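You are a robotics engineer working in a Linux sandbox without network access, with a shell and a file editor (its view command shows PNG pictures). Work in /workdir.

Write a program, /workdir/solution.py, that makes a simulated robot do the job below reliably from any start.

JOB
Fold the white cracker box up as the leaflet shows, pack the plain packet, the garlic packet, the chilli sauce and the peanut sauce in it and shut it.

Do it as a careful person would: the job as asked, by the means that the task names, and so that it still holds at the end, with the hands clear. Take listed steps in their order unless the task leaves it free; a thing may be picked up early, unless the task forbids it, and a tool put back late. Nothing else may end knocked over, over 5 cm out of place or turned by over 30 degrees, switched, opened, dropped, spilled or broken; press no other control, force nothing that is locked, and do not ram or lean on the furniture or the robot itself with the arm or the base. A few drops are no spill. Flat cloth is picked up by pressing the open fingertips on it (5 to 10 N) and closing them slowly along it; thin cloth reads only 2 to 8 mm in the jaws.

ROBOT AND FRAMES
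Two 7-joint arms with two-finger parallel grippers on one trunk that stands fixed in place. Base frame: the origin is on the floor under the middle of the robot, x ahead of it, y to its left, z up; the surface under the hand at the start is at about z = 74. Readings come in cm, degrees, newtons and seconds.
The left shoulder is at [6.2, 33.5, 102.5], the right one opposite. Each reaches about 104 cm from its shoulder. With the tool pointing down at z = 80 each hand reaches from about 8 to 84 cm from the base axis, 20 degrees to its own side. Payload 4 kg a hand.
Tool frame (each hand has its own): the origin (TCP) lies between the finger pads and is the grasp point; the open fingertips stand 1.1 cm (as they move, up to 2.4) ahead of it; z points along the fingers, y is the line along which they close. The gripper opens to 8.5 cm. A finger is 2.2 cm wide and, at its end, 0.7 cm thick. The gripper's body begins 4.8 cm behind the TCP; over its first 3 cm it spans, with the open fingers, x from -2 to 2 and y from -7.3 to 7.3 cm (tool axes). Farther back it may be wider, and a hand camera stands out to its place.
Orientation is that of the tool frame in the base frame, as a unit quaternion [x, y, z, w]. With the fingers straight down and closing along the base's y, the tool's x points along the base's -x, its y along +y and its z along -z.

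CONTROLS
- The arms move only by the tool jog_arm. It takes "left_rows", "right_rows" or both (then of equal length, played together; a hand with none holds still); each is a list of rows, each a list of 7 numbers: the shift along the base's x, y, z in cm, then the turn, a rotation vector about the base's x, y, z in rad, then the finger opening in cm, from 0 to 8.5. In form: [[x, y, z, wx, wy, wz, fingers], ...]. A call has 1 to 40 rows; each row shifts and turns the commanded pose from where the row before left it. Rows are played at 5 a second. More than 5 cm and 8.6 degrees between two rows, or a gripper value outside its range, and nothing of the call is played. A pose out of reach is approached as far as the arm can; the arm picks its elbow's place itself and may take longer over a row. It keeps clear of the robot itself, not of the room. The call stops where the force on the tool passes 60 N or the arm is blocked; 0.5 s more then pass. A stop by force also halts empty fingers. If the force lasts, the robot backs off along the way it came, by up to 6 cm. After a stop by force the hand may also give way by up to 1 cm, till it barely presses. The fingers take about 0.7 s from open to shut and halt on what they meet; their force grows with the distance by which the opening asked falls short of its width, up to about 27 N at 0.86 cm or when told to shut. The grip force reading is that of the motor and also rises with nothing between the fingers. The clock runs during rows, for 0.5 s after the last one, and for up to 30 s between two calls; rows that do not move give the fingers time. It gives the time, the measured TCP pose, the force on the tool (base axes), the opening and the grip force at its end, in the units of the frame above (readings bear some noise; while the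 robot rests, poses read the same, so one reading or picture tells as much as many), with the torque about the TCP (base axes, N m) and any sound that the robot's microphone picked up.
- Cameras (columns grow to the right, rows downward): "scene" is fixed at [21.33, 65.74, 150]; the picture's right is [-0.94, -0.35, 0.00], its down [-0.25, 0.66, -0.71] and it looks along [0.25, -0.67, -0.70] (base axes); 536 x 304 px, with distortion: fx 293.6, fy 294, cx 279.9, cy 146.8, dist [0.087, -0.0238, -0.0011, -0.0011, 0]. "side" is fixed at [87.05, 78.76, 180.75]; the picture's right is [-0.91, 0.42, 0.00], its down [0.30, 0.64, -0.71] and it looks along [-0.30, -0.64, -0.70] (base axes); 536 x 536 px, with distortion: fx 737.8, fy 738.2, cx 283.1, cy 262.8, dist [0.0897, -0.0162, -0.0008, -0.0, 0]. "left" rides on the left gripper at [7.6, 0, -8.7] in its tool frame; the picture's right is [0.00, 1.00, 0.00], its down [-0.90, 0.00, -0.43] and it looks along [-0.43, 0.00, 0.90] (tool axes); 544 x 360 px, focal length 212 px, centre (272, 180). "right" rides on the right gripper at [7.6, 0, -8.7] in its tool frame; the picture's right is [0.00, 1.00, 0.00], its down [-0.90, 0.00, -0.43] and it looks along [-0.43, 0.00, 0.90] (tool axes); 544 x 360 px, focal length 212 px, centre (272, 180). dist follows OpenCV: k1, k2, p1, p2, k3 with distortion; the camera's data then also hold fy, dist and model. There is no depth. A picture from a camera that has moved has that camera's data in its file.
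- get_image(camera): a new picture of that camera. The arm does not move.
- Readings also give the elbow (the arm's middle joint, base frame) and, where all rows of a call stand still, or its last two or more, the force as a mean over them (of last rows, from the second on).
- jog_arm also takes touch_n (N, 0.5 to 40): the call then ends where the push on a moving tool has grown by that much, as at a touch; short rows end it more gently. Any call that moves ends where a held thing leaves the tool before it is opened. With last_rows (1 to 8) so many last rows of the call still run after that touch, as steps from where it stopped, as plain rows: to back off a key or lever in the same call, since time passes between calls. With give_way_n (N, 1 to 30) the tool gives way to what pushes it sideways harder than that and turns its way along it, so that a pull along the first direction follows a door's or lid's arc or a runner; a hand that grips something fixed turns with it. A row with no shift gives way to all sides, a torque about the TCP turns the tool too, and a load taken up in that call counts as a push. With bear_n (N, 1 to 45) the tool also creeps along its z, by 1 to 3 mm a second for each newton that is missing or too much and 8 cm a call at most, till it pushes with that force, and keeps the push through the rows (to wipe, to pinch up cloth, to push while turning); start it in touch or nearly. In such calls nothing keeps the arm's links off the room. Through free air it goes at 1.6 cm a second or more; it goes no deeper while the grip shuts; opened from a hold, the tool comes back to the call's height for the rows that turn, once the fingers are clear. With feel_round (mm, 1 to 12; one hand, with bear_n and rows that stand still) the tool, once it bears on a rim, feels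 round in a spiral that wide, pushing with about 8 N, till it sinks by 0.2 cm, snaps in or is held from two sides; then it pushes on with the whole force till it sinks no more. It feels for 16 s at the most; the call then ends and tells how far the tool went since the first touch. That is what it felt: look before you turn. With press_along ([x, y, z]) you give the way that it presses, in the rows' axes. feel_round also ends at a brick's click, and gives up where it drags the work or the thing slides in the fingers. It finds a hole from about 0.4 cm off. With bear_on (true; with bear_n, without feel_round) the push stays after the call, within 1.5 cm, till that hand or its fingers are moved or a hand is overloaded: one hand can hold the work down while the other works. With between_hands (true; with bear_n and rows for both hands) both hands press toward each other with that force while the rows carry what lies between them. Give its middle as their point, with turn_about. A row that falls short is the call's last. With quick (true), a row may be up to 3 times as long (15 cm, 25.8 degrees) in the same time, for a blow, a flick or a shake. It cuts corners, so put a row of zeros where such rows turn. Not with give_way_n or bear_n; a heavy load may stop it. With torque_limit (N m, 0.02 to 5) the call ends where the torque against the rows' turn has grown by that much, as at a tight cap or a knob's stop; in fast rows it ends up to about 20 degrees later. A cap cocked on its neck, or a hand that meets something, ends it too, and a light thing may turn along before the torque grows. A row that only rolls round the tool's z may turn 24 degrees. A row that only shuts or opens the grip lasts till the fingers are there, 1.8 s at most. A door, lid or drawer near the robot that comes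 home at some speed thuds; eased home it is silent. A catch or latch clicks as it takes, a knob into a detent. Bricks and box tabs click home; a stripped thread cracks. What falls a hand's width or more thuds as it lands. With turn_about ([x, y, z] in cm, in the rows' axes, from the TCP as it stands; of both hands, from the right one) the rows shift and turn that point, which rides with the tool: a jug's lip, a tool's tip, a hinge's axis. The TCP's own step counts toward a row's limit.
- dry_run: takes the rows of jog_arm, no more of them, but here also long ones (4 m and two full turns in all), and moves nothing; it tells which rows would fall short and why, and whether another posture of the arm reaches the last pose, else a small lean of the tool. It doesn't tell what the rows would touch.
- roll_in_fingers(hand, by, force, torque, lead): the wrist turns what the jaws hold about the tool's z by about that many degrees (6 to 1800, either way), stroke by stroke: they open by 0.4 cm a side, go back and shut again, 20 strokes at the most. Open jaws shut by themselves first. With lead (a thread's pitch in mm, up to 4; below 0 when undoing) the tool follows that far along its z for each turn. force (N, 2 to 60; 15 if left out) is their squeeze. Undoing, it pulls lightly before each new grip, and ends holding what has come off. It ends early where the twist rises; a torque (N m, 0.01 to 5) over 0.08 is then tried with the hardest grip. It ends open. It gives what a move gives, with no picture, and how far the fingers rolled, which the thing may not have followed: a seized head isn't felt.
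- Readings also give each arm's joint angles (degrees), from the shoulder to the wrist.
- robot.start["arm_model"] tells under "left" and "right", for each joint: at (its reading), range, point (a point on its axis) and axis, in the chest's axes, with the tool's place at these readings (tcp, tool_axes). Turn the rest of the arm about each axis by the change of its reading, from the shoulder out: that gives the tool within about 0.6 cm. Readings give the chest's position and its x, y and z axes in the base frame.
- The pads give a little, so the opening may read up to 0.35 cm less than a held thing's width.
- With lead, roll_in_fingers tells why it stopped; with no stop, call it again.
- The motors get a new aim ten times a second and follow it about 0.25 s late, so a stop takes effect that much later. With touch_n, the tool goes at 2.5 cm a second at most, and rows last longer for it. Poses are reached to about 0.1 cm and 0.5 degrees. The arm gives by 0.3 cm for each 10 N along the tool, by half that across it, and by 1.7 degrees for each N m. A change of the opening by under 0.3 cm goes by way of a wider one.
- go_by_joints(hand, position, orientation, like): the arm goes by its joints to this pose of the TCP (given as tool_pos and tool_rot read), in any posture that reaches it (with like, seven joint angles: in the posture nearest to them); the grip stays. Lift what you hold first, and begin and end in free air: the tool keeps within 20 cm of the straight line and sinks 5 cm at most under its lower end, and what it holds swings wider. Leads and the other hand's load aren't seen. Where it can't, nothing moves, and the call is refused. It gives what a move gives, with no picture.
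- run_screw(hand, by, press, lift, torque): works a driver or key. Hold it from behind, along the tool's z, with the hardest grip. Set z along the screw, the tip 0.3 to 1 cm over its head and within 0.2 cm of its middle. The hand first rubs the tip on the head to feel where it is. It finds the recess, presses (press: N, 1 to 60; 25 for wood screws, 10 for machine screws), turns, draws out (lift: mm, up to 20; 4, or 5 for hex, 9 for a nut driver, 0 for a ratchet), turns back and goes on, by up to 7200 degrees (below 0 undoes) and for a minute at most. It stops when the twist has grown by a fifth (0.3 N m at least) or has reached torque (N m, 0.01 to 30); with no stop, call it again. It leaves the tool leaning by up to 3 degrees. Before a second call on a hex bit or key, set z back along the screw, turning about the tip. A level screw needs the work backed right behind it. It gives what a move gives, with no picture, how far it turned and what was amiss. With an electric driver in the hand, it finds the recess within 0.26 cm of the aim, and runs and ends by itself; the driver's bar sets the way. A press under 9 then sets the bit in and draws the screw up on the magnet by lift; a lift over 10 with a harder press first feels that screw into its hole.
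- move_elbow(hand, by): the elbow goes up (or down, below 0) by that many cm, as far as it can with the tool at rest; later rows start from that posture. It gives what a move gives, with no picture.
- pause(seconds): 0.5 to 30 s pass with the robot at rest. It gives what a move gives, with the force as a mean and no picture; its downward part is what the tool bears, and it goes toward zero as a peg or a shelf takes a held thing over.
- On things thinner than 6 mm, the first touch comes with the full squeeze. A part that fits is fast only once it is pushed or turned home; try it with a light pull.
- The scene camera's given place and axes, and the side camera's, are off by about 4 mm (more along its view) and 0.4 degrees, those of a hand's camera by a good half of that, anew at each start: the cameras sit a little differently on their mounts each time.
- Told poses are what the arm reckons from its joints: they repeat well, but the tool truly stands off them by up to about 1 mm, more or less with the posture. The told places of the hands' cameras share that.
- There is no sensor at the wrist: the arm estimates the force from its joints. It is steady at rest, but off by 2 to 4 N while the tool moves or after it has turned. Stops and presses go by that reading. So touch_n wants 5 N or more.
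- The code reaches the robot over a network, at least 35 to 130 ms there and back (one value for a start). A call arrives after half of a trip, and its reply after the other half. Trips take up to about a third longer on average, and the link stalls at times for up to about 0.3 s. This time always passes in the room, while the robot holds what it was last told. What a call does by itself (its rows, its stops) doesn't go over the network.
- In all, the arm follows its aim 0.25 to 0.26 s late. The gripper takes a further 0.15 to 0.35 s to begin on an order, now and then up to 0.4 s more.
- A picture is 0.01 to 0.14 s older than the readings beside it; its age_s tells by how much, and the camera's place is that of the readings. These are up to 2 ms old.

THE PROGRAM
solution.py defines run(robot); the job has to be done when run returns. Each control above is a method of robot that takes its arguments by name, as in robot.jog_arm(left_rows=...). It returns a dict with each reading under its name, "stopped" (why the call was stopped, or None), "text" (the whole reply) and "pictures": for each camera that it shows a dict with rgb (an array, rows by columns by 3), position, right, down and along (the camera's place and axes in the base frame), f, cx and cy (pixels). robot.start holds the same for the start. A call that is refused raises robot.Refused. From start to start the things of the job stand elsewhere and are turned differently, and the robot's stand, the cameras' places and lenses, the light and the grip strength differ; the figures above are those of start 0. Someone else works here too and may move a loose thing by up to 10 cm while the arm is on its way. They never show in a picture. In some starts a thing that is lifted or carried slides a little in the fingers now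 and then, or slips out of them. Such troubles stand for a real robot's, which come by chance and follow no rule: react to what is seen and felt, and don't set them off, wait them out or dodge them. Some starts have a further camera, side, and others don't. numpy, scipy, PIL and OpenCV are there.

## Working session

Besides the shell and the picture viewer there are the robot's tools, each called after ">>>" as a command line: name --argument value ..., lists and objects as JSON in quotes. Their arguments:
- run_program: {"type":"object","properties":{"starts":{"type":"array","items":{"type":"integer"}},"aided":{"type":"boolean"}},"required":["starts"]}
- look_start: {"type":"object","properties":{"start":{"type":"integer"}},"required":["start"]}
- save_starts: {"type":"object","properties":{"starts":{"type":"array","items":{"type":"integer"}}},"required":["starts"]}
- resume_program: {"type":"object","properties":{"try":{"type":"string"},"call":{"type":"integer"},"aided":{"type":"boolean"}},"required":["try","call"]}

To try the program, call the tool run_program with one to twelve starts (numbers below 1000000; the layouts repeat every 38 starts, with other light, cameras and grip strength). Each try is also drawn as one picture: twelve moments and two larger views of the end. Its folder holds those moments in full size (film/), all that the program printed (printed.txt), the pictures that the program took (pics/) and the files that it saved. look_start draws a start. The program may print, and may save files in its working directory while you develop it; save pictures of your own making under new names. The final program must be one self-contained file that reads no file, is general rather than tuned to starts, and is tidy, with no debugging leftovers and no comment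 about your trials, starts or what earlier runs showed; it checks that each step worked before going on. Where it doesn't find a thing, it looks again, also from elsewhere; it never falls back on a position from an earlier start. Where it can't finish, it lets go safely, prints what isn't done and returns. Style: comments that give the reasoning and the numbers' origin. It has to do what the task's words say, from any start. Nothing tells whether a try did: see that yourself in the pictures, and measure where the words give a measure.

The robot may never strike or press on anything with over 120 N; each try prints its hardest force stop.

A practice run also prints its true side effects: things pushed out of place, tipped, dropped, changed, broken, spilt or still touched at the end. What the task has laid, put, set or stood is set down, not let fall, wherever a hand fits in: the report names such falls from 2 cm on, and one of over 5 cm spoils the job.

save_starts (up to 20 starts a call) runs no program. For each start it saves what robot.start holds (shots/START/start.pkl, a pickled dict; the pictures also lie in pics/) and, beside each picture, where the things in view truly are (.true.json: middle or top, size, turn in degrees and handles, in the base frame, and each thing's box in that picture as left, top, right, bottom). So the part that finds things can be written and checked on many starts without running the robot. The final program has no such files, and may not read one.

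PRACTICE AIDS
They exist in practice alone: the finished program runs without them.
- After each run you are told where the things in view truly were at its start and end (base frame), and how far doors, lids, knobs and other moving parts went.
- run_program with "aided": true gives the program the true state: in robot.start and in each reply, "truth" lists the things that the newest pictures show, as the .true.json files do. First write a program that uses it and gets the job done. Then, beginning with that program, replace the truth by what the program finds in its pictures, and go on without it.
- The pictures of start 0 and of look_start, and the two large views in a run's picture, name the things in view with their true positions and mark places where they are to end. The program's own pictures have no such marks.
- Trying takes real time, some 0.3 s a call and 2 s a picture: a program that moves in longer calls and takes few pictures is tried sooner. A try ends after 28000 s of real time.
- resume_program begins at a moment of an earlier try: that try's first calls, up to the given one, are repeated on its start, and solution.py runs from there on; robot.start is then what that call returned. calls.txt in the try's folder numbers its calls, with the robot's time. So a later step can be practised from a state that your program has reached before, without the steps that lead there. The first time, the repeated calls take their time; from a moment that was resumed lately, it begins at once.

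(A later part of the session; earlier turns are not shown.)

>>> run_program --starts '[1936,1975,2015,2052,2093,2134,2175,2216,2257,2298,2339,2380]'

```text
start 1936: the program ran to its end; ended at 760 s after 378 calls; force stops 0; side effects: none; picture: runs/094_start1936/film.png
truly, at the start (base frame, cm): white cracker box middle [57.2, -1.6, 74.1], turned -16.0 degrees; plain packet middle [53.0, -47.1, 75.7], turned 46.0 degrees; white cracker box inside top [57.3, -1.5, 74.3], turned -16.0 degrees; garlic packet middle [53.7, -33.3, 75.7], turned 75.0 degrees; chilli sauce middle [44.8, -25.3, 75.7], turned -165.0 degrees; peanut sauce middle [62.5, -31.6, 75.7], turned -6.0 degrees; white cracker box left side middle [45.6, 1.7, 74.1], turned to 0.0 degrees (shut 90.0, open 0.0); white cracker box left back ear middle [48.5, 11.8, 74.1], turned to 0.0 degrees (shut 90.0, open 0.0); white cracker box left front ear middle [42.7, -8.7, 74.1], turned to -0.0 degrees (shut 90.0, open 0.0); white cracker box back wall middle [60.1, 8.6, 74.1], turned to -0.0 degrees (shut 90.0, open 0.0); white cracker box front wall middle [54.3, -11.8, 74.1], turned to -0.0 degrees (shut 90.0, open 0.0); white cracker box wall top middle [53.6, -14.4, 74.1], turned to -0.0 degrees (shut 90.0, open 0.0); white cracker box left lid wing middle [52.3, 21.5, 74.1], turned to 0.0 degrees (shut 90.0, open 0.0); white cracker box inner wall middle [52.9, -17.0, 74.1], turned to 0.0 degrees (shut 90.0, open 0.0); white cracker box lid middle [62.8, 18.2, 74.1], turned to 0.0 degrees (shut 90.0, open 0.0); white cracker box right side middle [68.8, -4.9, 74.1], turned to 0.0 degrees (shut 90.0, open 0.0)
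truly, at the end (base frame, cm): white cracker box middle [46.2, -9.2, 74.1], turned 1.0 degrees; plain packet middle [43.5, -5.2, 76.0], turned 1.0 degrees; white cracker box inside top [46.2, -9.1, 74.3], turned 1.0 degrees; garlic packet middle [43.5, -12.0, 76.0], turned 2.0 degrees; chilli sauce middle [51.3, -5.5, 76.0], turned -165.0 degrees; peanut sauce middle [51.5, -12.0, 76.0], turned -5.0 degrees; white cracker box left lid wing middle [37.3, -9.1, 77.2], turned to 99.2 degrees (shut 90.0, open 0.0); white cracker box left side middle [36.6, -9.5, 76.6], turned to 90.0 degrees (shut 90.0, open 0.0); white cracker box left front ear middle [39.7, -17.2, 76.6], turned to 89.6 degrees (shut 90.0, open 0.0); white cracker box wall top middle [46.4, -17.1, 78.9], turned to 92.2 degrees (shut 90.0, open 0.0); white cracker box lid middle [46.2, -8.5, 79.0], turned to 92.4 degrees (shut 90.0, open 0.0); white cracker box lid flap middle [46.4, -16.3, 77.0], turned to 87.2 degrees (shut 90.0, open 0.0); white cracker box left back ear middle [39.1, -1.6, 76.5], turned to 89.5 degrees (shut 90.0, open 0.0); white cracker box inner wall middle [46.4, -16.7, 76.6], turned to 86.9 degrees (shut 90.0, open 0.0); white cracker box front wall middle [46.4, -17.4, 76.6], turned to 89.4 degrees (shut 90.0, open 0.0); white cracker box back wall middle [46.0, -1.0, 76.6], turned to 87.4 degrees (shut 90.0, open 0.0)
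truly, parts that move: white cracker box left side turns from 90 (shut) to 0 (open) degrees: 0 at the start, 0 to 161.3 on the way, 90 at the end; white cracker box left back ear turns from 90 (shut) to 0 (open) degrees: 0 at the start, -78.8 to 158.6 on the way, 89.5 at the end; white cracker box left front ear turns from 90 (shut) to 0 (open) degrees: -0 at the start, -78.9 to 146.1 on the way, 89.6 at the end; white cracker box back wall turns from 90 (shut) to 0 (open) degrees: -0 at the start, -0.4 to 90.5 on the way, 87.4 at the end; white cracker box front wall turns from 90 (shut) to 0 (open) degrees: -0 at the start, -0 to 90.7 on the way, 89.4 at the end; white cracker box wall top turns from 90 (shut) to 0 (open) degrees: -0 at the start, -0 to 98.3 on the way, 92.2 at the end; white cracker box left lid wing turns from 90 (shut) to 0 (open) degrees: 0 at the start, 0 to 172 on the way, 99.2 at the end; white cracker box inner wall turns from 90 (shut) to 0 (open) degrees: 0 at the start, 0 to 108.4 on the way, 86.9 at the end
The box is folded, packed and shut.

start 1975: the program ran to its end; ended at 734 s after 367 calls; force stops 0; side effects: none; picture: runs/094_start1975/film.png
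truly, at the start (base frame, cm): white cracker box middle [49.8, -3.7, 74.1], turned 8.0 degrees; plain packet middle [37.6, -33.5, 75.7], turned -94.0 degrees; white cracker box inside top [49.8, -3.6, 74.3], turned 8.0 degrees; garlic packet middle [54.3, -34.0, 75.7], turned -110.0 degrees; chilli sauce middle [63.2, -27.4, 75.7], turned 97.0 degrees; peanut sauce middle [64.6, -35.7, 75.7], turned 148.0 degrees; white cracker box left side middle [37.9, -5.3, 74.1], turned to 0.0 degrees (shut 90.0, open 0.0); white cracker box left back ear middle [36.5, 5.1, 74.1], turned to 0.0 degrees (shut 90.0, open 0.0); white cracker box left front ear middle [39.3, -16.0, 74.1], turned to -0.0 degrees (shut 90.0, open 0.0); white cracker box back wall middle [48.4, 6.7, 74.1], turned to -0.0 degrees (shut 90.0, open 0.0); white cracker box left lid wing middle [36.1, 15.5, 74.1], turned to 0.0 degrees (shut 90.0, open 0.0); white cracker box front wall middle [51.2, -14.2, 74.1], turned to -0.0 degrees (shut 90.0, open 0.0); white cracker box wall top middle [51.6, -16.9, 74.1], turned to -0.0 degrees (shut 90.0, open 0.0); white cracker box lid middle [47.1, 16.7, 74.1], turned to 0.0 degrees (shut 90.0, open 0.0); white cracker box inner wall middle [52.0, -19.6, 74.1], turned to 0.0 degrees (shut 90.0, open 0.0); white cracker box right side middle [61.8, -2.2, 74.1], turned to 0.0 degrees (shut 90.0, open 0.0)
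truly, at the end (base frame, cm): white cracker box middle [45.7, -7.8, 74.1], turned -4.0 degrees; plain packet middle [43.5, -3.8, 76.0], turned -4.0 degrees; white cracker box inside top [45.7, -7.6, 74.3], turned -4.0 degrees; garlic packet middle [42.9, -10.5, 76.0], turned 176.0 degrees; chilli sauce middle [51.0, -4.4, 76.0], turned 93.0 degrees; peanut sauce middle [50.5, -11.1, 76.0], turned 144.0 degrees; white cracker box left lid wing middle [36.8, -6.8, 77.2], turned to 99.0 degrees (shut 90.0, open 0.0); white cracker box left side middle [36.0, -7.1, 76.6], turned to 90.0 degrees (shut 90.0, open 0.0); white cracker box left front ear middle [38.4, -15.1, 76.6], turned to 89.6 degrees (shut 90.0, open 0.0); white cracker box wall top middle [45.1, -15.6, 78.9], turned to 92.0 degrees (shut 90.0, open 0.0); white cracker box lid middle [45.7, -7.1, 79.0], turned to 92.3 degrees (shut 90.0, open 0.0); white cracker box lid flap middle [45.1, -14.8, 77.1], turned to 87.3 degrees (shut 90.0, open 0.0); white cracker box inner wall middle [45.1, -15.3, 76.6], turned to 87.1 degrees (shut 90.0, open 0.0); white cracker box left back ear middle [39.3, 0.5, 76.5], turned to 89.4 degrees (shut 90.0, open 0.0); white cracker box front wall middle [45.1, -16.0, 76.6], turned to 89.4 degrees (shut 90.0, open 0.0); white cracker box back wall middle [46.3, 0.4, 76.6], turned to 87.4 degrees (shut 90.0, open 0.0)
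truly, parts that move: white cracker box left side turns from 90 (shut) to 0 (open) degrees: 0 at the start, 0 to 161 on the way, 90 at the end; white cracker box left back ear turns from 90 (shut) to 0 (open) degrees: 0 at the start, -78.8 to 153.9 on the way, 89.4 at the end; white cracker box left front ear turns from 90 (shut) to 0 (open) degrees: -0 at the start, -78.9 to 142.6 on the way, 89.6 at the end; white cracker box back wall turns from 90 (shut) to 0 (open) degrees: -0 at the start, -0.2 to 90.5 on the way, 87.4 at the end; white cracker box left lid wing turns from 90 (shut) to 0 (open) degrees: 0 at the start, 0 to 172 on the way, 99 at the end; white cracker box front wall turns from 90 (shut) to 0 (open) degrees: -0 at the start, -0 to 90.7 on the way, 89.4 at the end; white cracker box wall top turns from 90 (shut) to 0 (open) degrees: -0 at the start, -0 to 97.6 on the way, 92 at the end; white cracker box lid turns from 90 (shut) to 0 (open) degrees: 0 at the start, -1.8 to 92.3 on the way, 92.3 at the end
Could not pack the peanut sauce: the peanut sauce does not lie in its place.
The box is folded, packed and shut.

start 2015: the program ran to its end; ended at 932 s after 397 calls; force stops 0; side effects: none; picture: runs/094_start2015/film.png
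truly, at the start (base frame, cm): white cracker box middle [53.1, 47.2, 74.1], turned 47.0 degrees; plain packet middle [59.7, 15.2, 75.7], turned 112.0 degrees; white cracker box inside top [53.0, 47.3, 74.3], turned 47.0 degrees; garlic packet middle [66.6, 23.0, 75.7], turned 159.0 degrees; chilli sauce middle [75.0, 29.6, 75.7], turned 59.0 degrees; peanut sauce middle [86.5, 25.0, 75.7], turned 102.0 degrees; white cracker box back wall middle [45.4, 54.5, 74.1], turned to -0.0 degrees (shut 90.0, open 0.0); white cracker box right back ear middle [53.7, 63.2, 74.1], turned to 0.0 degrees (shut 90.0, open 0.0); white cracker box lid middle [38.1, 61.4, 74.1], turned to 0.0 degrees (shut 90.0, open 0.0); white cracker box left back ear middle [37.2, 45.7, 74.1], turned to 0.0 degrees (shut 90.0, open 0.0); white cracker box right side middle [61.4, 56.0, 74.1], turned to 0.0 degrees (shut 90.0, open 0.0); white cracker box right lid wing middle [45.5, 69.6, 74.1], turned to 0.0 degrees (shut 90.0, open 0.0); white cracker box left side middle [44.8, 38.4, 74.1], turned to 0.0 degrees (shut 90.0, open 0.0); white cracker box left lid wing middle [30.3, 53.6, 74.1], turned to 0.0 degrees (shut 90.0, open 0.0); white cracker box front wall middle [60.8, 39.9, 74.1], turned to -0.0 degrees (shut 90.0, open 0.0); white cracker box lid flap middle [31.1, 68.0, 74.1], turned to 0.0 degrees (shut 90.0, open 0.0)
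truly, at the end (base frame, cm): white cracker box middle [44.9, 34.0, 74.1], turned -12.0 degrees; plain packet middle [43.0, 38.4, 76.0], turned 169.0 degrees; white cracker box inside top [45.0, 34.2, 74.3], turned -12.0 degrees; garlic packet middle [41.9, 31.7, 76.0], turned 168.0 degrees; chilli sauce middle [50.8, 36.7, 76.0], turned 63.0 degrees; peanut sauce middle [49.3, 30.3, 76.0], turned 120.0 degrees; white cracker box left front ear middle [36.8, 27.7, 76.6], turned to 89.6 degrees (shut 90.0, open 0.0); white cracker box wall top middle [43.3, 26.3, 78.9], turned to 93.8 degrees (shut 90.0, open 0.0); white cracker box left lid wing middle [36.3, 36.2, 77.1], turned to 98.5 degrees (shut 90.0, open 0.0); white cracker box left side middle [35.5, 36.0, 76.6], turned to 90.0 degrees (shut 90.0, open 0.0); white cracker box lid flap middle [43.5, 27.1, 77.0], turned to 87.1 degrees (shut 90.0, open 0.0); white cracker box front wall middle [43.3, 26.0, 76.6], turned to 89.4 degrees (shut 90.0, open 0.0); white cracker box inner wall middle [43.4, 26.7, 76.5], turned to 85.3 degrees (shut 90.0, open 0.0); white cracker box lid middle [45.1, 34.7, 79.0], turned to 92.5 degrees (shut 90.0, open 0.0); white cracker box back wall middle [46.6, 42.1, 76.6], turned to 87.4 degrees (shut 90.0, open 0.0); white cracker box left back ear middle [39.7, 43.1, 76.5], turned to 89.4 degrees (shut 90.0, open 0.0)
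truly, parts that move: white cracker box back wall turns from 90 (shut) to 0 (open) degrees: -0 at the start, -0.5 to 90.5 on the way, 87.4 at the end; white cracker box right back ear turns from 90 (shut) to 0 (open) degrees: 0 at the start, -78.9 to 152.4 on the way, 89.4 at the end; white cracker box lid turns from 90 (shut) to 0 (open) degrees: 0 at the start, -10.1 to 92.5 on the way, 92.5 at the end; white cracker box left back ear turns from 90 (shut) to 0 (open) degrees: 0 at the start, -78.9 to 151.5 on the way, 89.4 at the end; white cracker box right side turns from 90 (shut) to 0 (open) degrees: 0 at the start, 0 to 161.3 on the way, 90.1 at the end; white cracker box right lid wing turns from 90 (shut) to 0 (open) degrees: 0 at the start, 0 to 172 on the way, 100.9 at the end; white cracker box left side turns from 90 (shut) to 0 (open) degrees: 0 at the start, 0 to 161.3 on the way, 90 at the end; white cracker box left lid wing turns from 90 (shut) to 0 (open) degrees: 0 at the start, 0 to 172 on the way, 98.5 at the end
The box is folded, packed and shut.

start 2052: the program ran to its end; ended at 760 s after 375 calls; force stops 0; side effects: none; picture: runs/094_start2052/film.png
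truly, at the start (base frame, cm): white cracker box middle [42.6, 1.0, 74.1], turned 7.0 degrees; plain packet middle [37.1, -39.3, 75.7], turned -35.0 degrees; white cracker box inside top [42.6, 1.2, 74.3], turned 7.0 degrees; garlic packet middle [51.4, -29.9, 75.7], turned 180.0 degrees; chilli sauce middle [38.8, -28.4, 75.7], turned 44.0 degrees; peanut sauce middle [59.7, -17.4, 75.7], turned 169.0 degrees; white cracker box right side middle [54.6, 2.5, 74.1], turned to 0.0 degrees (shut 90.0, open 0.0); white cracker box right back ear middle [53.2, 13.0, 74.1], turned to 0.0 degrees (shut 90.0, open 0.0); white cracker box right front ear middle [55.9, -8.1, 74.1], turned to -0.0 degrees (shut 90.0, open 0.0); white cracker box back wall middle [41.2, 11.5, 74.1], turned to -0.0 degrees (shut 90.0, open 0.0); white cracker box front wall middle [44.0, -9.5, 74.1], turned to -0.0 degrees (shut 90.0, open 0.0); white cracker box wall top middle [44.3, -12.2, 74.1], turned to -0.0 degrees (shut 90.0, open 0.0); white cracker box right lid wing middle [50.8, 23.2, 74.1], turned to 0.0 degrees (shut 90.0, open 0.0); white cracker box inner wall middle [44.7, -14.9, 74.1], turned to -0.0 degrees (shut 90.0, open 0.0); white cracker box lid middle [39.9, 21.4, 74.1], turned to -0.0 degrees (shut 90.0, open 0.0); white cracker box left side middle [30.6, -0.6, 74.1], turned to -0.0 degrees (shut 90.0, open 0.0)
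truly, at the end (base frame, cm): white cracker box middle [49.4, -4.0, 74.1], turned 0.0 degrees; white cracker box inside top [49.4, -3.8, 74.3], turned 0.0 degrees; garlic packet middle [46.9, -6.8, 76.0], turned 180.0 degrees; chilli sauce middle [54.6, -0.5, 76.0], turned 44.0 degrees; peanut sauce middle [54.7, -7.0, 76.0], turned 170.0 degrees; white cracker box left lid wing middle [40.5, -3.6, 77.3], turned to 98.9 degrees (shut 90.0, open 0.0); white cracker box left side middle [39.8, -3.9, 76.6], turned to 90.1 degrees (shut 90.0, open 0.0); white cracker box left front ear middle [42.7, -11.8, 76.5], turned to 89.6 degrees (shut 90.0, open 0.0); white cracker box wall top middle [49.4, -11.8, 78.9], turned to 91.3 degrees (shut 90.0, open 0.0); white cracker box lid middle [49.4, -3.2, 79.1], turned to 91.2 degrees (shut 90.0, open 0.0); white cracker box lid flap middle [49.4, -11.0, 77.4], turned to 88.2 degrees (shut 90.0, open 0.0); white cracker box inner wall middle [49.4, -11.4, 76.6], turned to 87.9 degrees (shut 90.0, open 0.0); white cracker box left back ear middle [42.5, 3.9, 76.5], turned to 89.4 degrees (shut 90.0, open 0.0); white cracker box front wall middle [49.4, -12.2, 76.6], turned to 89.4 degrees (shut 90.0, open 0.0); white cracker box back wall middle [49.5, 4.3, 76.6], turned to 87.3 degrees (shut 90.0, open 0.0); white cracker box right front ear middle [56.1, -11.8, 76.5], turned to 89.6 degrees (shut 90.0, open 0.0)
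truly, parts that move: white cracker box right side turns from 90 (shut) to 0 (open) degrees: 0 at the start, 0 to 161.1 on the way, 90.2 at the end; white cracker box right back ear turns from 90 (shut) to 0 (open) degrees: 0 at the start, -78.9 to 152.1 on the way, 88.4 at the end; white cracker box right front ear turns from 90 (shut) to 0 (open) degrees: -0 at the start, -78.8 to 143 on the way, 89.6 at the end; white cracker box back wall turns from 90 (shut) to 0 (open) degrees: -0 at the start, -0.2 to 90.5 on the way, 87.3 at the end; white cracker box front wall turns from 90 (shut) to 0 (open) degrees: -0 at the start, -0 to 91.4 on the way, 89.4 at the end; white cracker box wall top turns from 90 (shut) to 0 (open) degrees: -0 at the start, -0 to 98.2 on the way, 91.3 at the end; white cracker box right lid wing turns from 90 (shut) to 0 (open) degrees: 0 at the start, 0 to 172 on the way, 100.6 at the end; white cracker box inner wall turns from 90 (shut) to 0 (open) degrees: -0 at the start, -0 to 108.7 on the way, 87.9 at the end
Could not fold the near front ear in: the ear has caught on something.
The box is folded, packed and shut.

start 2093: the program ran to its end; ended at 747 s after 361 calls; force stops 0; side effects: none; picture: runs/094_start2093/film.png
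truly, at the start (base frame, cm): white cracker box middle [60.6, 1.9, 74.1], turned -4.0 degrees; plain packet middle [50.4, -22.1, 75.7], turned 61.0 degrees; white cracker box inside top [60.6, 2.1, 74.3], turned -4.0 degrees; garlic packet middle [60.7, -43.3, 75.7], turned -169.0 degrees; chilli sauce middle [68.8, -35.0, 75.7], turned 34.0 degrees; peanut sauce middle [49.9, -38.1, 75.7], turned -108.0 degrees; white cracker box left side middle [48.5, 2.7, 74.1], turned to 0.0 degrees (shut 90.0, open 0.0); white cracker box left front ear middle [47.9, -8.1, 74.1], turned to -0.0 degrees (shut 90.0, open 0.0); white cracker box left back ear middle [49.2, 13.2, 74.1], turned to 0.0 degrees (shut 90.0, open 0.0); white cracker box front wall middle [59.9, -8.7, 74.1], turned to -0.0 degrees (shut 90.0, open 0.0); white cracker box wall top middle [59.7, -11.4, 74.1], turned to -0.0 degrees (shut 90.0, open 0.0); white cracker box inner wall middle [59.6, -14.1, 74.1], turned to 0.0 degrees (shut 90.0, open 0.0); white cracker box back wall middle [61.2, 12.4, 74.1], turned to -0.0 degrees (shut 90.0, open 0.0); white cracker box left lid wing middle [50.9, 23.5, 74.1], turned to 0.0 degrees (shut 90.0, open 0.0); white cracker box lid middle [61.9, 22.5, 74.1], turned to 0.0 degrees (shut 90.0, open 0.0); white cracker box right side middle [72.6, 1.1, 74.1], turned to 0.0 degrees (shut 90.0, open 0.0)
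truly, at the end (base frame, cm): white cracker box middle [50.3, -4.2, 74.1], turned 1.0 degrees; plain packet middle [47.3, 0.2, 76.0], turned 3.0 degrees; white cracker box inside top [50.3, -4.1, 74.3], turned 1.0 degrees; garlic packet middle [47.8, -6.4, 76.0], turned 178.0 degrees; chilli sauce middle [55.5, -0.1, 76.0], turned 34.0 degrees; peanut sauce middle [55.4, -6.4, 76.0], turned -107.0 degrees; white cracker box left lid wing middle [41.5, -4.0, 77.3], turned to 100.0 degrees (shut 90.0, open 0.0); white cracker box left side middle [40.7, -4.4, 76.6], turned to 90.0 degrees (shut 90.0, open 0.0); white cracker box left front ear middle [43.7, -12.2, 76.6], turned to 89.6 degrees (shut 90.0, open 0.0); white cracker box lid middle [50.3, -3.5, 79.1], turned to 91.2 degrees (shut 90.0, open 0.0); white cracker box wall top middle [50.5, -12.1, 78.9], turned to 92.4 degrees (shut 90.0, open 0.0); white cracker box lid flap middle [50.4, -11.3, 77.4], turned to 88.2 degrees (shut 90.0, open 0.0); white cracker box left back ear middle [43.3, 3.5, 76.5], turned to 89.4 degrees (shut 90.0, open 0.0); white cracker box inner wall middle [50.4, -11.7, 76.6], turned to 86.7 degrees (shut 90.0, open 0.0); white cracker box front wall middle [50.5, -12.4, 76.6], turned to 89.4 degrees (shut 90.0, open 0.0); white cracker box back wall middle [50.2, 4.0, 76.6], turned to 87.3 degrees (shut 90.0, open 0.0)
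truly, parts that move: white cracker box left side turns from 90 (shut) to 0 (open) degrees: 0 at the start, 0 to 160.9 on the way, 90 at the end; white cracker box left front ear turns from 90 (shut) to 0 (open) degrees: -0 at the start, -78.6 to 143.9 on the way, 89.6 at the end; white cracker box left back ear turns from 90 (shut) to 0 (open) degrees: 0 at the start, -78.6 to 152.2 on the way, 89.4 at the end; white cracker box front wall turns from 90 (shut) to 0 (open) degrees: -0 at the start, -0 to 90.9 on the way, 89.4 at the end; white cracker box wall top turns from 90 (shut) to 0 (open) degrees: -0 at the start, -0 to 97.6 on the way, 92.4 at the end; white cracker box inner wall turns from 90 (shut) to 0 (open) degrees: 0 at the start, 0 to 108.8 on the way, 86.7 at the end; white cracker box back wall turns from 90 (shut) to 0 (open) degrees: -0 at the start, -0.2 to 90.5 on the way, 87.3 at the end; white cracker box left lid wing turns from 90 (shut) to 0 (open) degrees: 0 at the start, -0.1 to 172 on the way, 100 at the end
The box is folded, packed and shut.

start 2134: the program ran to its end; ended at 791 s after 381 calls; force stops 0; side effects: none; picture: runs/094_start2134/film.png
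truly, at the start (base frame, cm): white cracker box middle [47.1, -2.7, 74.1], turned 21.0 degrees; plain packet middle [64.5, -30.2, 75.7], turned 1.0 degrees; white cracker box inside top [47.0, -2.5, 74.3], turned 21.0 degrees; garlic packet middle [49.6, -32.1, 75.7], turned 92.0 degrees; chilli sauce middle [60.5, -38.5, 75.7], turned 25.0 degrees; peanut sauce middle [42.9, -42.8, 75.7], turned -42.0 degrees; white cracker box left back ear middle [32.1, 2.8, 74.1], turned to 0.0 degrees (shut 90.0, open 0.0); white cracker box left side middle [35.8, -7.0, 74.1], turned to 0.0 degrees (shut 90.0, open 0.0); white cracker box back wall middle [43.3, 7.2, 74.1], turned to -0.0 degrees (shut 90.0, open 0.0); white cracker box left lid wing middle [29.2, 12.9, 74.1], turned to 0.0 degrees (shut 90.0, open 0.0); white cracker box lid middle [39.6, 16.6, 74.1], turned to -0.0 degrees (shut 90.0, open 0.0); white cracker box left front ear middle [39.7, -17.1, 74.1], turned to -0.0 degrees (shut 90.0, open 0.0); white cracker box front wall middle [50.9, -12.5, 74.1], turned to -0.0 degrees (shut 90.0, open 0.0); white cracker box right back ear middle [54.5, 11.5, 74.1], turned to 0.0 degrees (shut 90.0, open 0.0); white cracker box right side middle [58.4, 1.7, 74.1], turned to 0.0 degrees (shut 90.0, open 0.0); white cracker box wall top middle [51.9, -15.1, 74.1], turned to -0.0 degrees (shut 90.0, open 0.0)
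truly, at the end (base frame, cm): white cracker box middle [46.7, -7.6, 74.1], turned -4.0 degrees; plain packet middle [44.1, -3.2, 76.0], turned -4.0 degrees; white cracker box inside top [46.7, -7.4, 74.3], turned -4.0 degrees; garlic packet middle [43.7, -10.1, 76.0], turned 176.0 degrees; chilli sauce middle [51.9, -4.4, 76.0], turned 21.0 degrees; peanut sauce middle [52.0, -11.0, 76.0], turned 44.0 degrees; white cracker box left lid wing middle [37.8, -6.6, 77.2], turned to 98.5 degrees (shut 90.0, open 0.0); white cracker box left side middle [37.0, -6.9, 76.6], turned to 90.0 degrees (shut 90.0, open 0.0); white cracker box left front ear middle [39.4, -15.0, 76.6], turned to 89.6 degrees (shut 90.0, open 0.0); white cracker box wall top middle [46.1, -15.4, 78.9], turned to 92.3 degrees (shut 90.0, open 0.0); white cracker box lid middle [46.7, -6.9, 79.0], turned to 92.1 degrees (shut 90.0, open 0.0); white cracker box lid flap middle [46.2, -14.6, 77.1], turned to 87.4 degrees (shut 90.0, open 0.0); white cracker box inner wall middle [46.1, -15.1, 76.6], turned to 86.8 degrees (shut 90.0, open 0.0); white cracker box left back ear middle [40.3, 0.7, 76.5], turned to 89.4 degrees (shut 90.0, open 0.0); white cracker box front wall middle [46.1, -15.8, 76.6], turned to 89.4 degrees (shut 90.0, open 0.0); white cracker box back wall middle [47.2, 0.6, 76.6], turned to 87.4 degrees (shut 90.0, open 0.0)
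truly, parts that move: white cracker box left back ear turns from 90 (shut) to 0 (open) degrees: 0 at the start, -78.8 to 153.5 on the way, 89.4 at the end; white cracker box left side turns from 90 (shut) to 0 (open) degrees: 0 at the start, 0 to 161.2 on the way, 90 at the end; white cracker box back wall turns from 90 (shut) to 0 (open) degrees: -0 at the start, -0.3 to 90.5 on the way, 87.4 at the end; white cracker box left lid wing turns from 90 (shut) to 0 (open) degrees: 0 at the start, 0 to 172 on the way, 98.5 at the end; white cracker box lid turns from 90 (shut) to 0 (open) degrees: -0 at the start, -1.8 to 92.1 on the way, 92.1 at the end; white cracker box left front ear turns from 90 (shut) to 0 (open) degrees: -0 at the start, -78.9 to 142.9 on the way, 89.6 at the end; white cracker box front wall turns from 90 (shut) to 0 (open) degrees: -0 at the start, -0 to 90.7 on the way, 89.4 at the end; white cracker box right back ear turns from 90 (shut) to 0 (open) degrees: 0 at the start, -78.9 to 153.7 on the way, 88.5 at the end
Could not pack the chilli sauce: the chilli sauce is not between the fingers.
The box is folded, packed and shut.

start 2175: the program ran to its end; ended at 789 s after 403 calls; force stops 0; side effects: none; picture: runs/094_start2175/film.png
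truly, at the start (base frame, cm): white cracker box middle [47.7, -4.5, 74.1], turned -5.0 degrees; plain packet middle [44.3, -34.2, 75.7], turned 94.0 degrees; white cracker box inside top [47.7, -4.3, 74.3], turned -5.0 degrees; garlic packet middle [60.1, -45.1, 75.7], turned 98.0 degrees; chilli sauce middle [55.9, -33.4, 75.7], turned -143.0 degrees; peanut sauce middle [69.4, -22.8, 75.7], turned -67.0 degrees; white cracker box left side middle [35.7, -3.4, 74.1], turned to 0.0 degrees (shut 90.0, open 0.0); white cracker box left back ear middle [36.6, 7.1, 74.1], turned to 0.0 degrees (shut 90.0, open 0.0); white cracker box left front ear middle [34.7, -14.1, 74.1], turned to -0.0 degrees (shut 90.0, open 0.0); white cracker box back wall middle [48.6, 6.1, 74.1], turned to -0.0 degrees (shut 90.0, open 0.0); white cracker box front wall middle [46.8, -15.0, 74.1], turned to -0.0 degrees (shut 90.0, open 0.0); white cracker box wall top middle [46.5, -17.7, 74.1], turned to -0.0 degrees (shut 90.0, open 0.0); white cracker box left lid wing middle [38.5, 17.3, 74.1], turned to 0.0 degrees (shut 90.0, open 0.0); white cracker box inner wall middle [46.3, -20.4, 74.1], turned to 0.0 degrees (shut 90.0, open 0.0); white cracker box lid middle [49.5, 16.1, 74.1], turned to 0.0 degrees (shut 90.0, open 0.0); white cracker box right side middle [59.7, -5.5, 74.1], turned to 0.0 degrees (shut 90.0, open 0.0)
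truly, at the end (base frame, cm): white cracker box middle [46.3, -9.6, 74.1], turned -1.0 degrees; plain packet middle [43.8, -5.4, 76.0], turned 179.0 degrees; white cracker box inside top [46.3, -9.4, 74.3], turned -1.0 degrees; garlic packet middle [43.8, -12.3, 76.0], turned 179.0 degrees; chilli sauce middle [51.4, -5.7, 76.0], turned -143.0 degrees; peanut sauce middle [51.4, -12.5, 76.0], turned -66.0 degrees; white cracker box left lid wing middle [37.4, -9.1, 77.1], turned to 99.3 degrees (shut 90.0, open 0.0); white cracker box left side middle [36.6, -9.5, 76.6], turned to 90.2 degrees (shut 90.0, open 0.0); white cracker box left front ear middle [39.5, -17.4, 76.5], turned to 89.6 degrees (shut 90.0, open 0.0); white cracker box wall top middle [46.2, -17.5, 78.9], turned to 92.3 degrees (shut 90.0, open 0.0); white cracker box lid middle [46.3, -8.9, 78.9], turned to 92.8 degrees (shut 90.0, open 0.0); white cracker box lid flap middle [46.2, -16.6, 76.9], turned to 86.8 degrees (shut 90.0, open 0.0); white cracker box left back ear middle [39.4, -1.7, 76.5], turned to 89.4 degrees (shut 90.0, open 0.0); white cracker box inner wall middle [46.2, -17.1, 76.6], turned to 86.9 degrees (shut 90.0, open 0.0); white cracker box front wall middle [46.2, -17.8, 76.6], turned to 89.4 degrees (shut 90.0, open 0.0); white cracker box back wall middle [46.4, -1.3, 76.6], turned to 87.4 degrees (shut 90.0, open 0.0)
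truly, parts that move: white cracker box left side turns from 90 (shut) to 0 (open) degrees: 0 at the start, 0 to 161.4 on the way, 90.2 at the end; white cracker box left back ear turns from 90 (shut) to 0 (open) degrees: 0 at the start, -78.9 to 152 on the way, 89.4 at the end; white cracker box left front ear turns from 90 (shut) to 0 (open) degrees: -0 at the start, -78.8 to 141.6 on the way, 89.6 at the end; white cracker box back wall turns from 90 (shut) to 0 (open) degrees: -0 at the start, -0.2 to 90.5 on the way, 87.4 at the end; white cracker box front wall turns from 90 (shut) to 0 (open) degrees: -0 at the start, -0.1 to 91 on the way, 89.4 at the end; white cracker box wall top turns from 90 (shut) to 0 (open) degrees: -0 at the start, -0 to 98.3 on the way, 92.3 at the end; white cracker box left lid wing turns from 90 (shut) to 0 (open) degrees: 0 at the start, 0 to 172 on the way, 99.3 at the end; white cracker box inner wall turns from 90 (shut) to 0 (open) degrees: 0 at the start, -1.4 to 108.9 on the way, 86.9 at the end
Could not raise the front wall: the front wall did not come up.
Could not pack the peanut sauce: the peanut sauce is not where it was.
The box is folded, packed and shut.

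start 2216: the program ran to its end; ended at 749 s after 356 calls; force stops 0; side effects: none; picture: runs/094_start2216/film.png
truly, at the start (base frame, cm): white cracker box middle [58.5, -13.2, 74.1], turned -28.0 degrees; plain packet middle [74.4, -34.4, 75.7], turned 90.0 degrees; white cracker box inside top [58.6, -13.1, 74.3], turned -28.0 degrees; garlic packet middle [68.0, -46.0, 75.7], turned 140.0 degrees; chilli sauce middle [56.4, -43.5, 75.7], turned -22.0 degrees; peanut sauce middle [45.2, -39.9, 75.7], turned -159.0 degrees; white cracker box left side middle [47.9, -7.6, 74.1], turned to 0.0 degrees (shut 90.0, open 0.0); white cracker box left back ear middle [52.8, 1.7, 74.1], turned to 0.0 degrees (shut 90.0, open 0.0); white cracker box left front ear middle [42.9, -17.1, 74.1], turned to -0.0 degrees (shut 90.0, open 0.0); white cracker box inner wall middle [51.0, -27.4, 74.1], turned to 0.0 degrees (shut 90.0, open 0.0); white cracker box left lid wing middle [58.5, 10.4, 74.1], turned to 0.0 degrees (shut 90.0, open 0.0); slotted post middle [48.5, 29.2, 82.0], turned -90.0 degrees; white cracker box wall top middle [52.3, -25.0, 74.1], turned to -0.0 degrees (shut 90.0, open 0.0); white cracker box back wall middle [63.5, -3.9, 74.1], turned to -0.0 degrees (shut 90.0, open 0.0); white cracker box front wall middle [53.6, -22.6, 74.1], turned to -0.0 degrees (shut 90.0, open 0.0); slotted post middle [48.5, 34.4, 82.0], turned -90.0 degrees
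truly, at the end (base frame, cm): white cracker box middle [50.0, -18.6, 74.1], turned 5.0 degrees; plain packet middle [46.7, -14.3, 76.0], turned 4.0 degrees; white cracker box inside top [50.0, -18.4, 74.3], turned 5.0 degrees; garlic packet middle [47.6, -21.2, 76.0], turned -175.0 degrees; chilli sauce middle [54.8, -14.1, 76.0], turned -18.0 degrees; white cracker box left lid wing middle [41.1, -18.9, 77.1], turned to 98.3 degrees (shut 90.0, open 0.0); white cracker box left side middle [40.4, -19.4, 76.6], turned to 90.1 degrees (shut 90.0, open 0.0); white cracker box left front ear middle [44.0, -26.9, 76.5], turned to 89.6 degrees (shut 90.0, open 0.0); white cracker box wall top middle [50.7, -26.4, 78.9], turned to 92.9 degrees (shut 90.0, open 0.0); white cracker box lid middle [49.9, -17.9, 78.9], turned to 92.8 degrees (shut 90.0, open 0.0); white cracker box lid flap middle [50.6, -25.6, 76.9], turned to 86.8 degrees (shut 90.0, open 0.0); white cracker box left back ear middle [42.4, -11.3, 76.5], turned to 89.4 degrees (shut 90.0, open 0.0); white cracker box inner wall middle [50.6, -26.0, 76.6], turned to 86.2 degrees (shut 90.0, open 0.0); white cracker box front wall middle [50.7, -26.7, 76.6], turned to 89.4 degrees (shut 90.0, open 0.0); white cracker box back wall middle [49.3, -10.3, 76.6], turned to 87.4 degrees (shut 90.0, open 0.0); white cracker box right front ear middle [57.4, -25.8, 76.6], turned to 89.6 degrees (shut 90.0, open 0.0)
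truly, parts that move: white cracker box left side turns from 90 (shut) to 0 (open) degrees: 0 at the start, 0 to 161.4 on the way, 90.1 at the end; white cracker box left back ear turns from 90 (shut) to 0 (open) degrees: 0 at the start, -78.9 to 151.8 on the way, 89.4 at the end; white cracker box left front ear turns from 90 (shut) to 0 (open) degrees: -0 at the start, -78.9 to 144.6 on the way, 89.6 at the end; white cracker box inner wall turns from 90 (shut) to 0 (open) degrees: 0 at the start, 0 to 108.8 on the way, 86.2 at the end; white cracker box left lid wing turns from 90 (shut) to 0 (open) degrees: 0 at the start, -0.3 to 172 on the way, 98.3 at the end; white cracker box wall top turns from 90 (shut) to 0 (open) degrees: -0 at the start, -0 to 98.2 on the way, 92.9 at the end; white cracker box back wall turns from 90 (shut) to 0 (open) degrees: -0 at the start, -0.2 to 90.5 on the way, 87.4 at the end; white cracker box front wall turns from 90 (shut) to 0 (open) degrees: -0 at the start, -0 to 90.7 on the way, 89.4 at the end
The box is folded, packed and shut.

start 2257: the program ran to its end; ended at 740 s after 358 calls; force stops 0; side effects: none; picture: runs/094_start2257/film.png
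truly, at the start (base frame, cm): white cracker box middle [54.2, -13.2, 74.1], turned 24.0 degrees; plain packet middle [41.0, -33.0, 75.7], turned 46.0 degrees; white cracker box inside top [54.1, -13.1, 74.3], turned 24.0 degrees; garlic packet middle [53.9, -42.8, 75.7], turned -3.0 degrees; chilli sauce middle [73.6, -39.9, 75.7], turned 89.0 degrees; peanut sauce middle [64.4, -37.8, 75.7], turned 134.0 degrees; white cracker box left front ear middle [47.7, -28.0, 74.1], turned to -0.0 degrees (shut 90.0, open 0.0); white cracker box back wall middle [49.9, -3.6, 74.1], turned to -0.0 degrees (shut 90.0, open 0.0); white cracker box right back ear middle [60.9, 1.3, 74.1], turned to 0.0 degrees (shut 90.0, open 0.0); white cracker box right lid wing middle [55.6, 10.4, 74.1], turned to 0.0 degrees (shut 90.0, open 0.0); white cracker box lid middle [45.7, 5.6, 74.1], turned to -0.0 degrees (shut 90.0, open 0.0); white cracker box inner wall middle [60.8, -27.8, 74.1], turned to -0.0 degrees (shut 90.0, open 0.0); white cracker box right side middle [65.2, -8.3, 74.1], turned to 0.0 degrees (shut 90.0, open 0.0); white cracker box wall top middle [59.7, -25.4, 74.1], turned to -0.0 degrees (shut 90.0, open 0.0); white cracker box left side middle [43.2, -18.2, 74.1], turned to 0.0 degrees (shut 90.0, open 0.0); white cracker box front wall middle [58.6, -22.9, 74.1], turned to -0.0 degrees (shut 90.0, open 0.0)
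truly, at the end (base frame, cm): white cracker box middle [46.0, -12.9, 74.1], turned 0.0 degrees; plain packet middle [43.0, -8.6, 76.0], turned -1.0 degrees; white cracker box inside top [46.0, -12.8, 74.3], turned 0.0 degrees; garlic packet middle [43.3, -15.4, 76.0], turned 0.0 degrees; chilli sauce middle [51.0, -9.0, 76.0], turned 89.0 degrees; peanut sauce middle [51.1, -15.6, 76.0], turned 135.0 degrees; white cracker box left lid wing middle [37.1, -12.5, 77.1], turned to 99.5 degrees (shut 90.0, open 0.0); white cracker box left side middle [36.3, -12.9, 76.6], turned to 90.2 degrees (shut 90.0, open 0.0); white cracker box left front ear middle [39.2, -20.8, 76.5], turned to 89.6 degrees (shut 90.0, open 0.0); white cracker box wall top middle [46.0, -20.8, 78.9], turned to 94.8 degrees (shut 90.0, open 0.0); white cracker box lid middle [46.0, -12.2, 78.9], turned to 92.8 degrees (shut 90.0, open 0.0); white cracker box lid flap middle [46.0, -19.9, 76.9], turned to 86.8 degrees (shut 90.0, open 0.0); white cracker box left back ear middle [39.0, -5.1, 76.5], turned to 89.4 degrees (shut 90.0, open 0.0); white cracker box inner wall middle [46.0, -20.4, 76.5], turned to 84.4 degrees (shut 90.0, open 0.0); white cracker box front wall middle [46.0, -21.1, 76.6], turned to 89.5 degrees (shut 90.0, open 0.0); white cracker box back wall middle [46.0, -4.7, 76.6], turned to 87.4 degrees (shut 90.0, open 0.0)
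truly, parts that move: white cracker box left front ear turns from 90 (shut) to 0 (open) degrees: -0 at the start, -78.8 to 142.1 on the way, 89.6 at the end; white cracker box back wall turns from 90 (shut) to 0 (open) degrees: -0 at the start, -0.2 to 90.5 on the way, 87.4 at the end; white cracker box right back ear turns from 90 (shut) to 0 (open) degrees: 0 at the start, -78.9 to 152.2 on the way, 88.7 at the end; white cracker box right lid wing turns from 90 (shut) to 0 (open) degrees: 0 at the start, 0 to 172 on the way, 100.6 at the end; white cracker box lid turns from 90 (shut) to 0 (open) degrees: -0 at the start, -2.3 to 92.8 on the way, 92.8 at the end; white cracker box inner wall turns from 90 (shut) to 0 (open) degrees: -0 at the start, -0 to 108.9 on the way, 84.4 at the end; white cracker box right side turns from 90 (shut) to 0 (open) degrees: 0 at the start, 0 to 161.2 on the way, 90.3 at the end; white cracker box wall top turns from 90 (shut) to 0 (open) degrees: -0 at the start, -0 to 98.3 on the way, 94.8 at the end
The box is folded, packed and shut.

start 2298: the program ran to its end; ended at 757 s after 357 calls; force stops 0; side effects: none; picture: runs/094_start2298/film.png
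truly, at the start (base frame, cm): white cracker box middle [42.9, -4.2, 74.1], turned -10.0 degrees; plain packet middle [40.5, -39.6, 75.7], turned -12.0 degrees; white cracker box inside top [42.9, -4.0, 74.3], turned -10.0 degrees; garlic packet middle [40.4, -30.2, 75.7], turned -25.0 degrees; chilli sauce middle [51.2, -43.6, 75.7], turned 12.0 degrees; peanut sauce middle [63.1, -26.0, 75.7], turned -139.0 degrees; white cracker box left side middle [31.0, -2.0, 74.1], turned to 0.0 degrees (shut 90.0, open 0.0); white cracker box back wall middle [44.8, 6.2, 74.1], turned to -0.0 degrees (shut 90.0, open 0.0); white cracker box left back ear middle [32.9, 8.3, 74.1], turned to 0.0 degrees (shut 90.0, open 0.0); white cracker box front wall middle [41.0, -14.6, 74.1], turned to -0.0 degrees (shut 90.0, open 0.0); white cracker box left front ear middle [29.1, -12.6, 74.1], turned to -0.0 degrees (shut 90.0, open 0.0); white cracker box wall top middle [40.5, -17.3, 74.1], turned to -0.0 degrees (shut 90.0, open 0.0); white cracker box right side middle [54.8, -6.3, 74.1], turned to 0.0 degrees (shut 90.0, open 0.0); white cracker box lid middle [46.6, 16.1, 74.1], turned to 0.0 degrees (shut 90.0, open 0.0); white cracker box left lid wing middle [35.7, 18.4, 74.1], turned to 0.0 degrees (shut 90.0, open 0.0); white cracker box inner wall middle [40.1, -19.9, 74.1], turned to 0.0 degrees (shut 90.0, open 0.0)
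truly, at the end (base frame, cm): white cracker box middle [49.9, -4.6, 74.1], turned -1.0 degrees; plain packet middle [47.4, -0.5, 76.0], turned 0.0 degrees; white cracker box inside top [49.9, -4.4, 74.3], turned -1.0 degrees; garlic packet middle [47.1, -7.2, 76.0], turned 0.0 degrees; chilli sauce middle [55.1, -0.8, 76.0], turned 99.0 degrees; peanut sauce middle [54.9, -7.5, 76.0], turned -140.0 degrees; white cracker box left lid wing middle [41.0, -4.0, 77.2], turned to 99.4 degrees (shut 90.0, open 0.0); white cracker box left side middle [40.2, -4.4, 76.6], turned to 90.1 degrees (shut 90.0, open 0.0); white cracker box left front ear middle [43.0, -12.3, 76.5], turned to 89.6 degrees (shut 90.0, open 0.0); white cracker box wall top middle [49.8, -12.4, 78.9], turned to 91.7 degrees (shut 90.0, open 0.0); white cracker box lid middle [49.9, -3.9, 79.0], turned to 92.4 degrees (shut 90.0, open 0.0); white cracker box lid flap middle [49.8, -11.6, 77.0], turned to 87.2 degrees (shut 90.0, open 0.0); white cracker box inner wall middle [49.8, -12.0, 76.6], turned to 87.4 degrees (shut 90.0, open 0.0); white cracker box left back ear middle [43.1, 3.4, 76.5], turned to 89.4 degrees (shut 90.0, open 0.0); white cracker box front wall middle [49.7, -12.7, 76.6], turned to 89.4 degrees (shut 90.0, open 0.0); white cracker box back wall middle [50.0, 3.7, 76.6], turned to 87.4 degrees (shut 90.0, open 0.0)
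truly, parts that move: white cracker box left side turns from 90 (shut) to 0 (open) degrees: 0 at the start, 0 to 161.2 on the way, 90.1 at the end; white cracker box back wall turns from 90 (shut) to 0 (open) degrees: -0 at the start, -0.2 to 90.5 on the way, 87.4 at the end; white cracker box left back ear turns from 90 (shut) to 0 (open) degrees: 0 at the start, -78.8 to 155.5 on the way, 89.4 at the end; white cracker box front wall turns from 90 (shut) to 0 (open) degrees: -0 at the start, -0 to 90.7 on the way, 89.4 at the end; white cracker box left front ear turns from 90 (shut) to 0 (open) degrees: -0 at the start, -78.9 to 143.6 on the way, 89.6 at the end; white cracker box wall top turns from 90 (shut) to 0 (open) degrees: -0 at the start, -0 to 97.6 on the way, 91.7 at the end; white cracker box right side turns from 90 (shut) to 0 (open) degrees: 0 at the start, 0 to 161.2 on the way, 90.1 at the end; white cracker box lid turns from 90 (shut) to 0 (open) degrees: 0 at the start, -3.1 to 92.4 on the way, 92.4 at the end
The box is folded, packed and shut.

start 2339: the program ran to its end; ended at 776 s after 368 calls; force stops 0; side effects: none; picture: runs/094_start2339/film.png
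truly, at the start (base frame, cm): white cracker box middle [45.3, 3.3, 74.1], turned 27.0 degrees; plain packet middle [39.3, -21.4, 75.7], turned 100.0 degrees; white cracker box inside top [45.2, 3.5, 74.3], turned 27.0 degrees; garlic packet middle [53.8, -23.9, 75.7], turned -128.0 degrees; chilli sauce middle [55.1, -36.2, 75.7], turned -131.0 degrees; peanut sauce middle [37.9, -40.2, 75.7], turned 64.0 degrees; white cracker box back wall middle [40.4, 12.8, 74.1], turned to -0.0 degrees (shut 90.0, open 0.0); white cracker box right side middle [56.0, 8.8, 74.1], turned to 0.0 degrees (shut 90.0, open 0.0); white cracker box front wall middle [50.1, -6.1, 74.1], turned to -0.0 degrees (shut 90.0, open 0.0); white cracker box left side middle [34.5, -2.2, 74.1], turned to 0.0 degrees (shut 90.0, open 0.0); white cracker box wall top middle [51.3, -8.5, 74.1], turned to -0.0 degrees (shut 90.0, open 0.0); white cracker box right back ear middle [51.2, 18.2, 74.1], turned to 0.0 degrees (shut 90.0, open 0.0); white cracker box right front ear middle [60.9, -0.7, 74.1], turned to -0.0 degrees (shut 90.0, open 0.0); white cracker box left back ear middle [29.7, 7.2, 74.1], turned to 0.0 degrees (shut 90.0, open 0.0); white cracker box inner wall middle [52.5, -10.9, 74.1], turned to -0.0 degrees (shut 90.0, open 0.0); white cracker box left front ear middle [39.4, -11.7, 74.1], turned to -0.0 degrees (shut 90.0, open 0.0)
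truly, at the end (base frame, cm): white cracker box middle [48.5, -4.7, 74.1], turned -2.0 degrees; plain packet middle [46.0, -0.5, 76.0], turned 179.0 degrees; white cracker box inside top [48.5, -4.5, 74.3], turned -2.0 degrees; garlic packet middle [45.7, -7.3, 76.0], turned 178.0 degrees; chilli sauce middle [53.6, -1.0, 76.0], turned -136.0 degrees; peanut sauce middle [53.3, -7.7, 76.0], turned 2.0 degrees; white cracker box left lid wing middle [39.6, -4.1, 77.2], turned to 99.5 degrees (shut 90.0, open 0.0); white cracker box left side middle [38.9, -4.4, 76.6], turned to 90.0 degrees (shut 90.0, open 0.0); white cracker box left front ear middle [41.6, -12.3, 76.6], turned to 89.6 degrees (shut 90.0, open 0.0); white cracker box wall top middle [48.3, -12.5, 78.9], turned to 92.3 degrees (shut 90.0, open 0.0); white cracker box lid middle [48.5, -4.0, 79.0], turned to 92.1 degrees (shut 90.0, open 0.0); white cracker box lid flap middle [48.3, -11.7, 77.1], turned to 87.4 degrees (shut 90.0, open 0.0); white cracker box left back ear middle [41.8, 3.3, 76.5], turned to 89.4 degrees (shut 90.0, open 0.0); white cracker box inner wall middle [48.3, -12.2, 76.6], turned to 86.9 degrees (shut 90.0, open 0.0); white cracker box front wall middle [48.3, -12.9, 76.6], turned to 89.4 degrees (shut 90.0, open 0.0); white cracker box back wall middle [48.8, 3.6, 76.6], turned to 87.4 degrees (shut 90.0, open 0.0)
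truly, parts that move: white cracker box back wall turns from 90 (shut) to 0 (open) degrees: -0 at the start, -0.2 to 90.5 on the way, 87.4 at the end; white cracker box right side turns from 90 (shut) to 0 (open) degrees: 0 at the start, 0 to 161.3 on the way, 90 at the end; white cracker box front wall turns from 90 (shut) to 0 (open) degrees: -0 at the start, -0 to 90.7 on the way, 89.4 at the end; white cracker box left side turns from 90 (shut) to 0 (open) degrees: 0 at the start, 0 to 161.3 on the way, 90 at the end; white cracker box wall top turns from 90 (shut) to 0 (open) degrees: -0 at the start, -0 to 97.7 on the way, 92.3 at the end; white cracker box right back ear turns from 90 (shut) to 0 (open) degrees: 0 at the start, -78.9 to 153.4 on the way, 88.6 at the end; white cracker box right front ear turns from 90 (shut) to 0 (open) degrees: -0 at the start, -78.9 to 146.6 on the way, 89.6 at the end; white cracker box left back ear turns from 90 (shut) to 0 (open) degrees: 0 at the start, -78.9 to 152.5 on the way, 89.4 at the end
The box is folded, packed and shut.

start 2380: the program ran to its end; ended at 733 s after 363 calls; force stops 0; side effects: none; picture: runs/094_start2380/film.png
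truly, at the start (base frame, cm): white cracker box middle [53.2, 3.0, 74.1], turned 5.0 degrees; plain packet middle [38.4, -24.8, 75.7], turned 8.0 degrees; white cracker box inside top [53.2, 3.2, 74.3], turned 5.0 degrees; garlic packet middle [54.3, -40.4, 75.7], turned -58.0 degrees; chilli sauce middle [62.9, -26.9, 75.7], turned -41.0 degrees; peanut sauce middle [50.6, -24.9, 75.7], turned 60.0 degrees; white cracker box back wall middle [52.3, 13.6, 74.1], turned to -0.0 degrees (shut 90.0, open 0.0); white cracker box right side middle [65.2, 4.1, 74.1], turned to 0.0 degrees (shut 90.0, open 0.0); white cracker box right back ear middle [64.3, 14.5, 74.1], turned to 0.0 degrees (shut 90.0, open 0.0); white cracker box left side middle [41.2, 2.0, 74.1], turned to 0.0 degrees (shut 90.0, open 0.0); white cracker box left back ear middle [40.3, 12.5, 74.1], turned to 0.0 degrees (shut 90.0, open 0.0); white cracker box front wall middle [54.1, -7.5, 74.1], turned to -0.0 degrees (shut 90.0, open 0.0); white cracker box lid middle [51.4, 23.6, 74.1], turned to 0.0 degrees (shut 90.0, open 0.0); white cracker box wall top middle [54.3, -10.2, 74.1], turned to -0.0 degrees (shut 90.0, open 0.0); white cracker box right lid wing middle [62.4, 24.8, 74.1], turned to 0.0 degrees (shut 90.0, open 0.0); white cracker box right front ear middle [66.1, -6.6, 74.1], turned to -0.0 degrees (shut 90.0, open 0.0)
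truly, at the end (base frame, cm): white cracker box middle [48.6, -5.4, 74.1], turned -1.0 degrees; plain packet middle [46.0, -1.3, 76.0], turned -1.0 degrees; white cracker box inside top [48.6, -5.2, 74.3], turned -1.0 degrees; garlic packet middle [45.7, -8.1, 76.0], turned -1.0 degrees; white cracker box left lid wing middle [39.7, -4.8, 77.1], turned to 98.7 degrees (shut 90.0, open 0.0); white cracker box left side middle [39.0, -5.2, 76.6], turned to 89.9 degrees (shut 90.0, open 0.0); white cracker box wall top middle [48.5, -13.2, 78.9], turned to 92.2 degrees (shut 90.0, open 0.0); white cracker box lid middle [48.6, -4.7, 79.0], turned to 92.4 degrees (shut 90.0, open 0.0); white cracker box lid flap middle [48.5, -12.4, 77.0], turned to 87.1 degrees (shut 90.0, open 0.0); white cracker box left back ear middle [41.8, 2.6, 76.5], turned to 89.4 degrees (shut 90.0, open 0.0); white cracker box inner wall middle [48.5, -12.8, 76.6], turned to 87.0 degrees (shut 90.0, open 0.0); white cracker box front wall middle [48.5, -13.6, 76.6], turned to 89.4 degrees (shut 90.0, open 0.0); white cracker box back wall middle [48.8, 2.9, 76.6], turned to 87.4 degrees (shut 90.0, open 0.0); white cracker box right front ear middle [55.2, -13.3, 76.6], turned to 89.6 degrees (shut 90.0, open 0.0); white cracker box right back ear middle [55.7, 2.3, 76.5], turned to 89.4 degrees (shut 90.0, open 0.0); white cracker box right lid wing middle [57.5, -5.2, 77.1], turned to 100.6 degrees (shut 90.0, open 0.0)
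truly, parts that move: white cracker box back wall turns from 90 (shut) to 0 (open) degrees: -0 at the start, -0.2 to 90.5 on the way, 87.4 at the end; white cracker box right side turns from 90 (shut) to 0 (open) degrees: 0 at the start, 0 to 161.5 on the way, 89.9 at the end; white cracker box right back ear turns from 90 (shut) to 0 (open) degrees: 0 at the start, -78.8 to 150 on the way, 89.4 at the end; white cracker box left side turns from 90 (shut) to 0 (open) degrees: 0 at the start, 0 to 161.3 on the way, 89.9 at the end; white cracker box left back ear turns from 90 (shut) to 0 (open) degrees: 0 at the start, -78.9 to 155.5 on the way, 89.4 at the end; white cracker box front wall turns from 90 (shut) to 0 (open) degrees: -0 at the start, -0 to 90.7 on the way, 89.4 at the end; white cracker box lid turns from 90 (shut) to 0 (open) degrees: 0 at the start, -1.9 to 92.4 on the way, 92.4 at the end; white cracker box wall top turns from 90 (shut) to 0 (open) degrees: -0 at the start, -0 to 98.3 on the way, 92.2 at the end
The box is folded, packed and shut.
```

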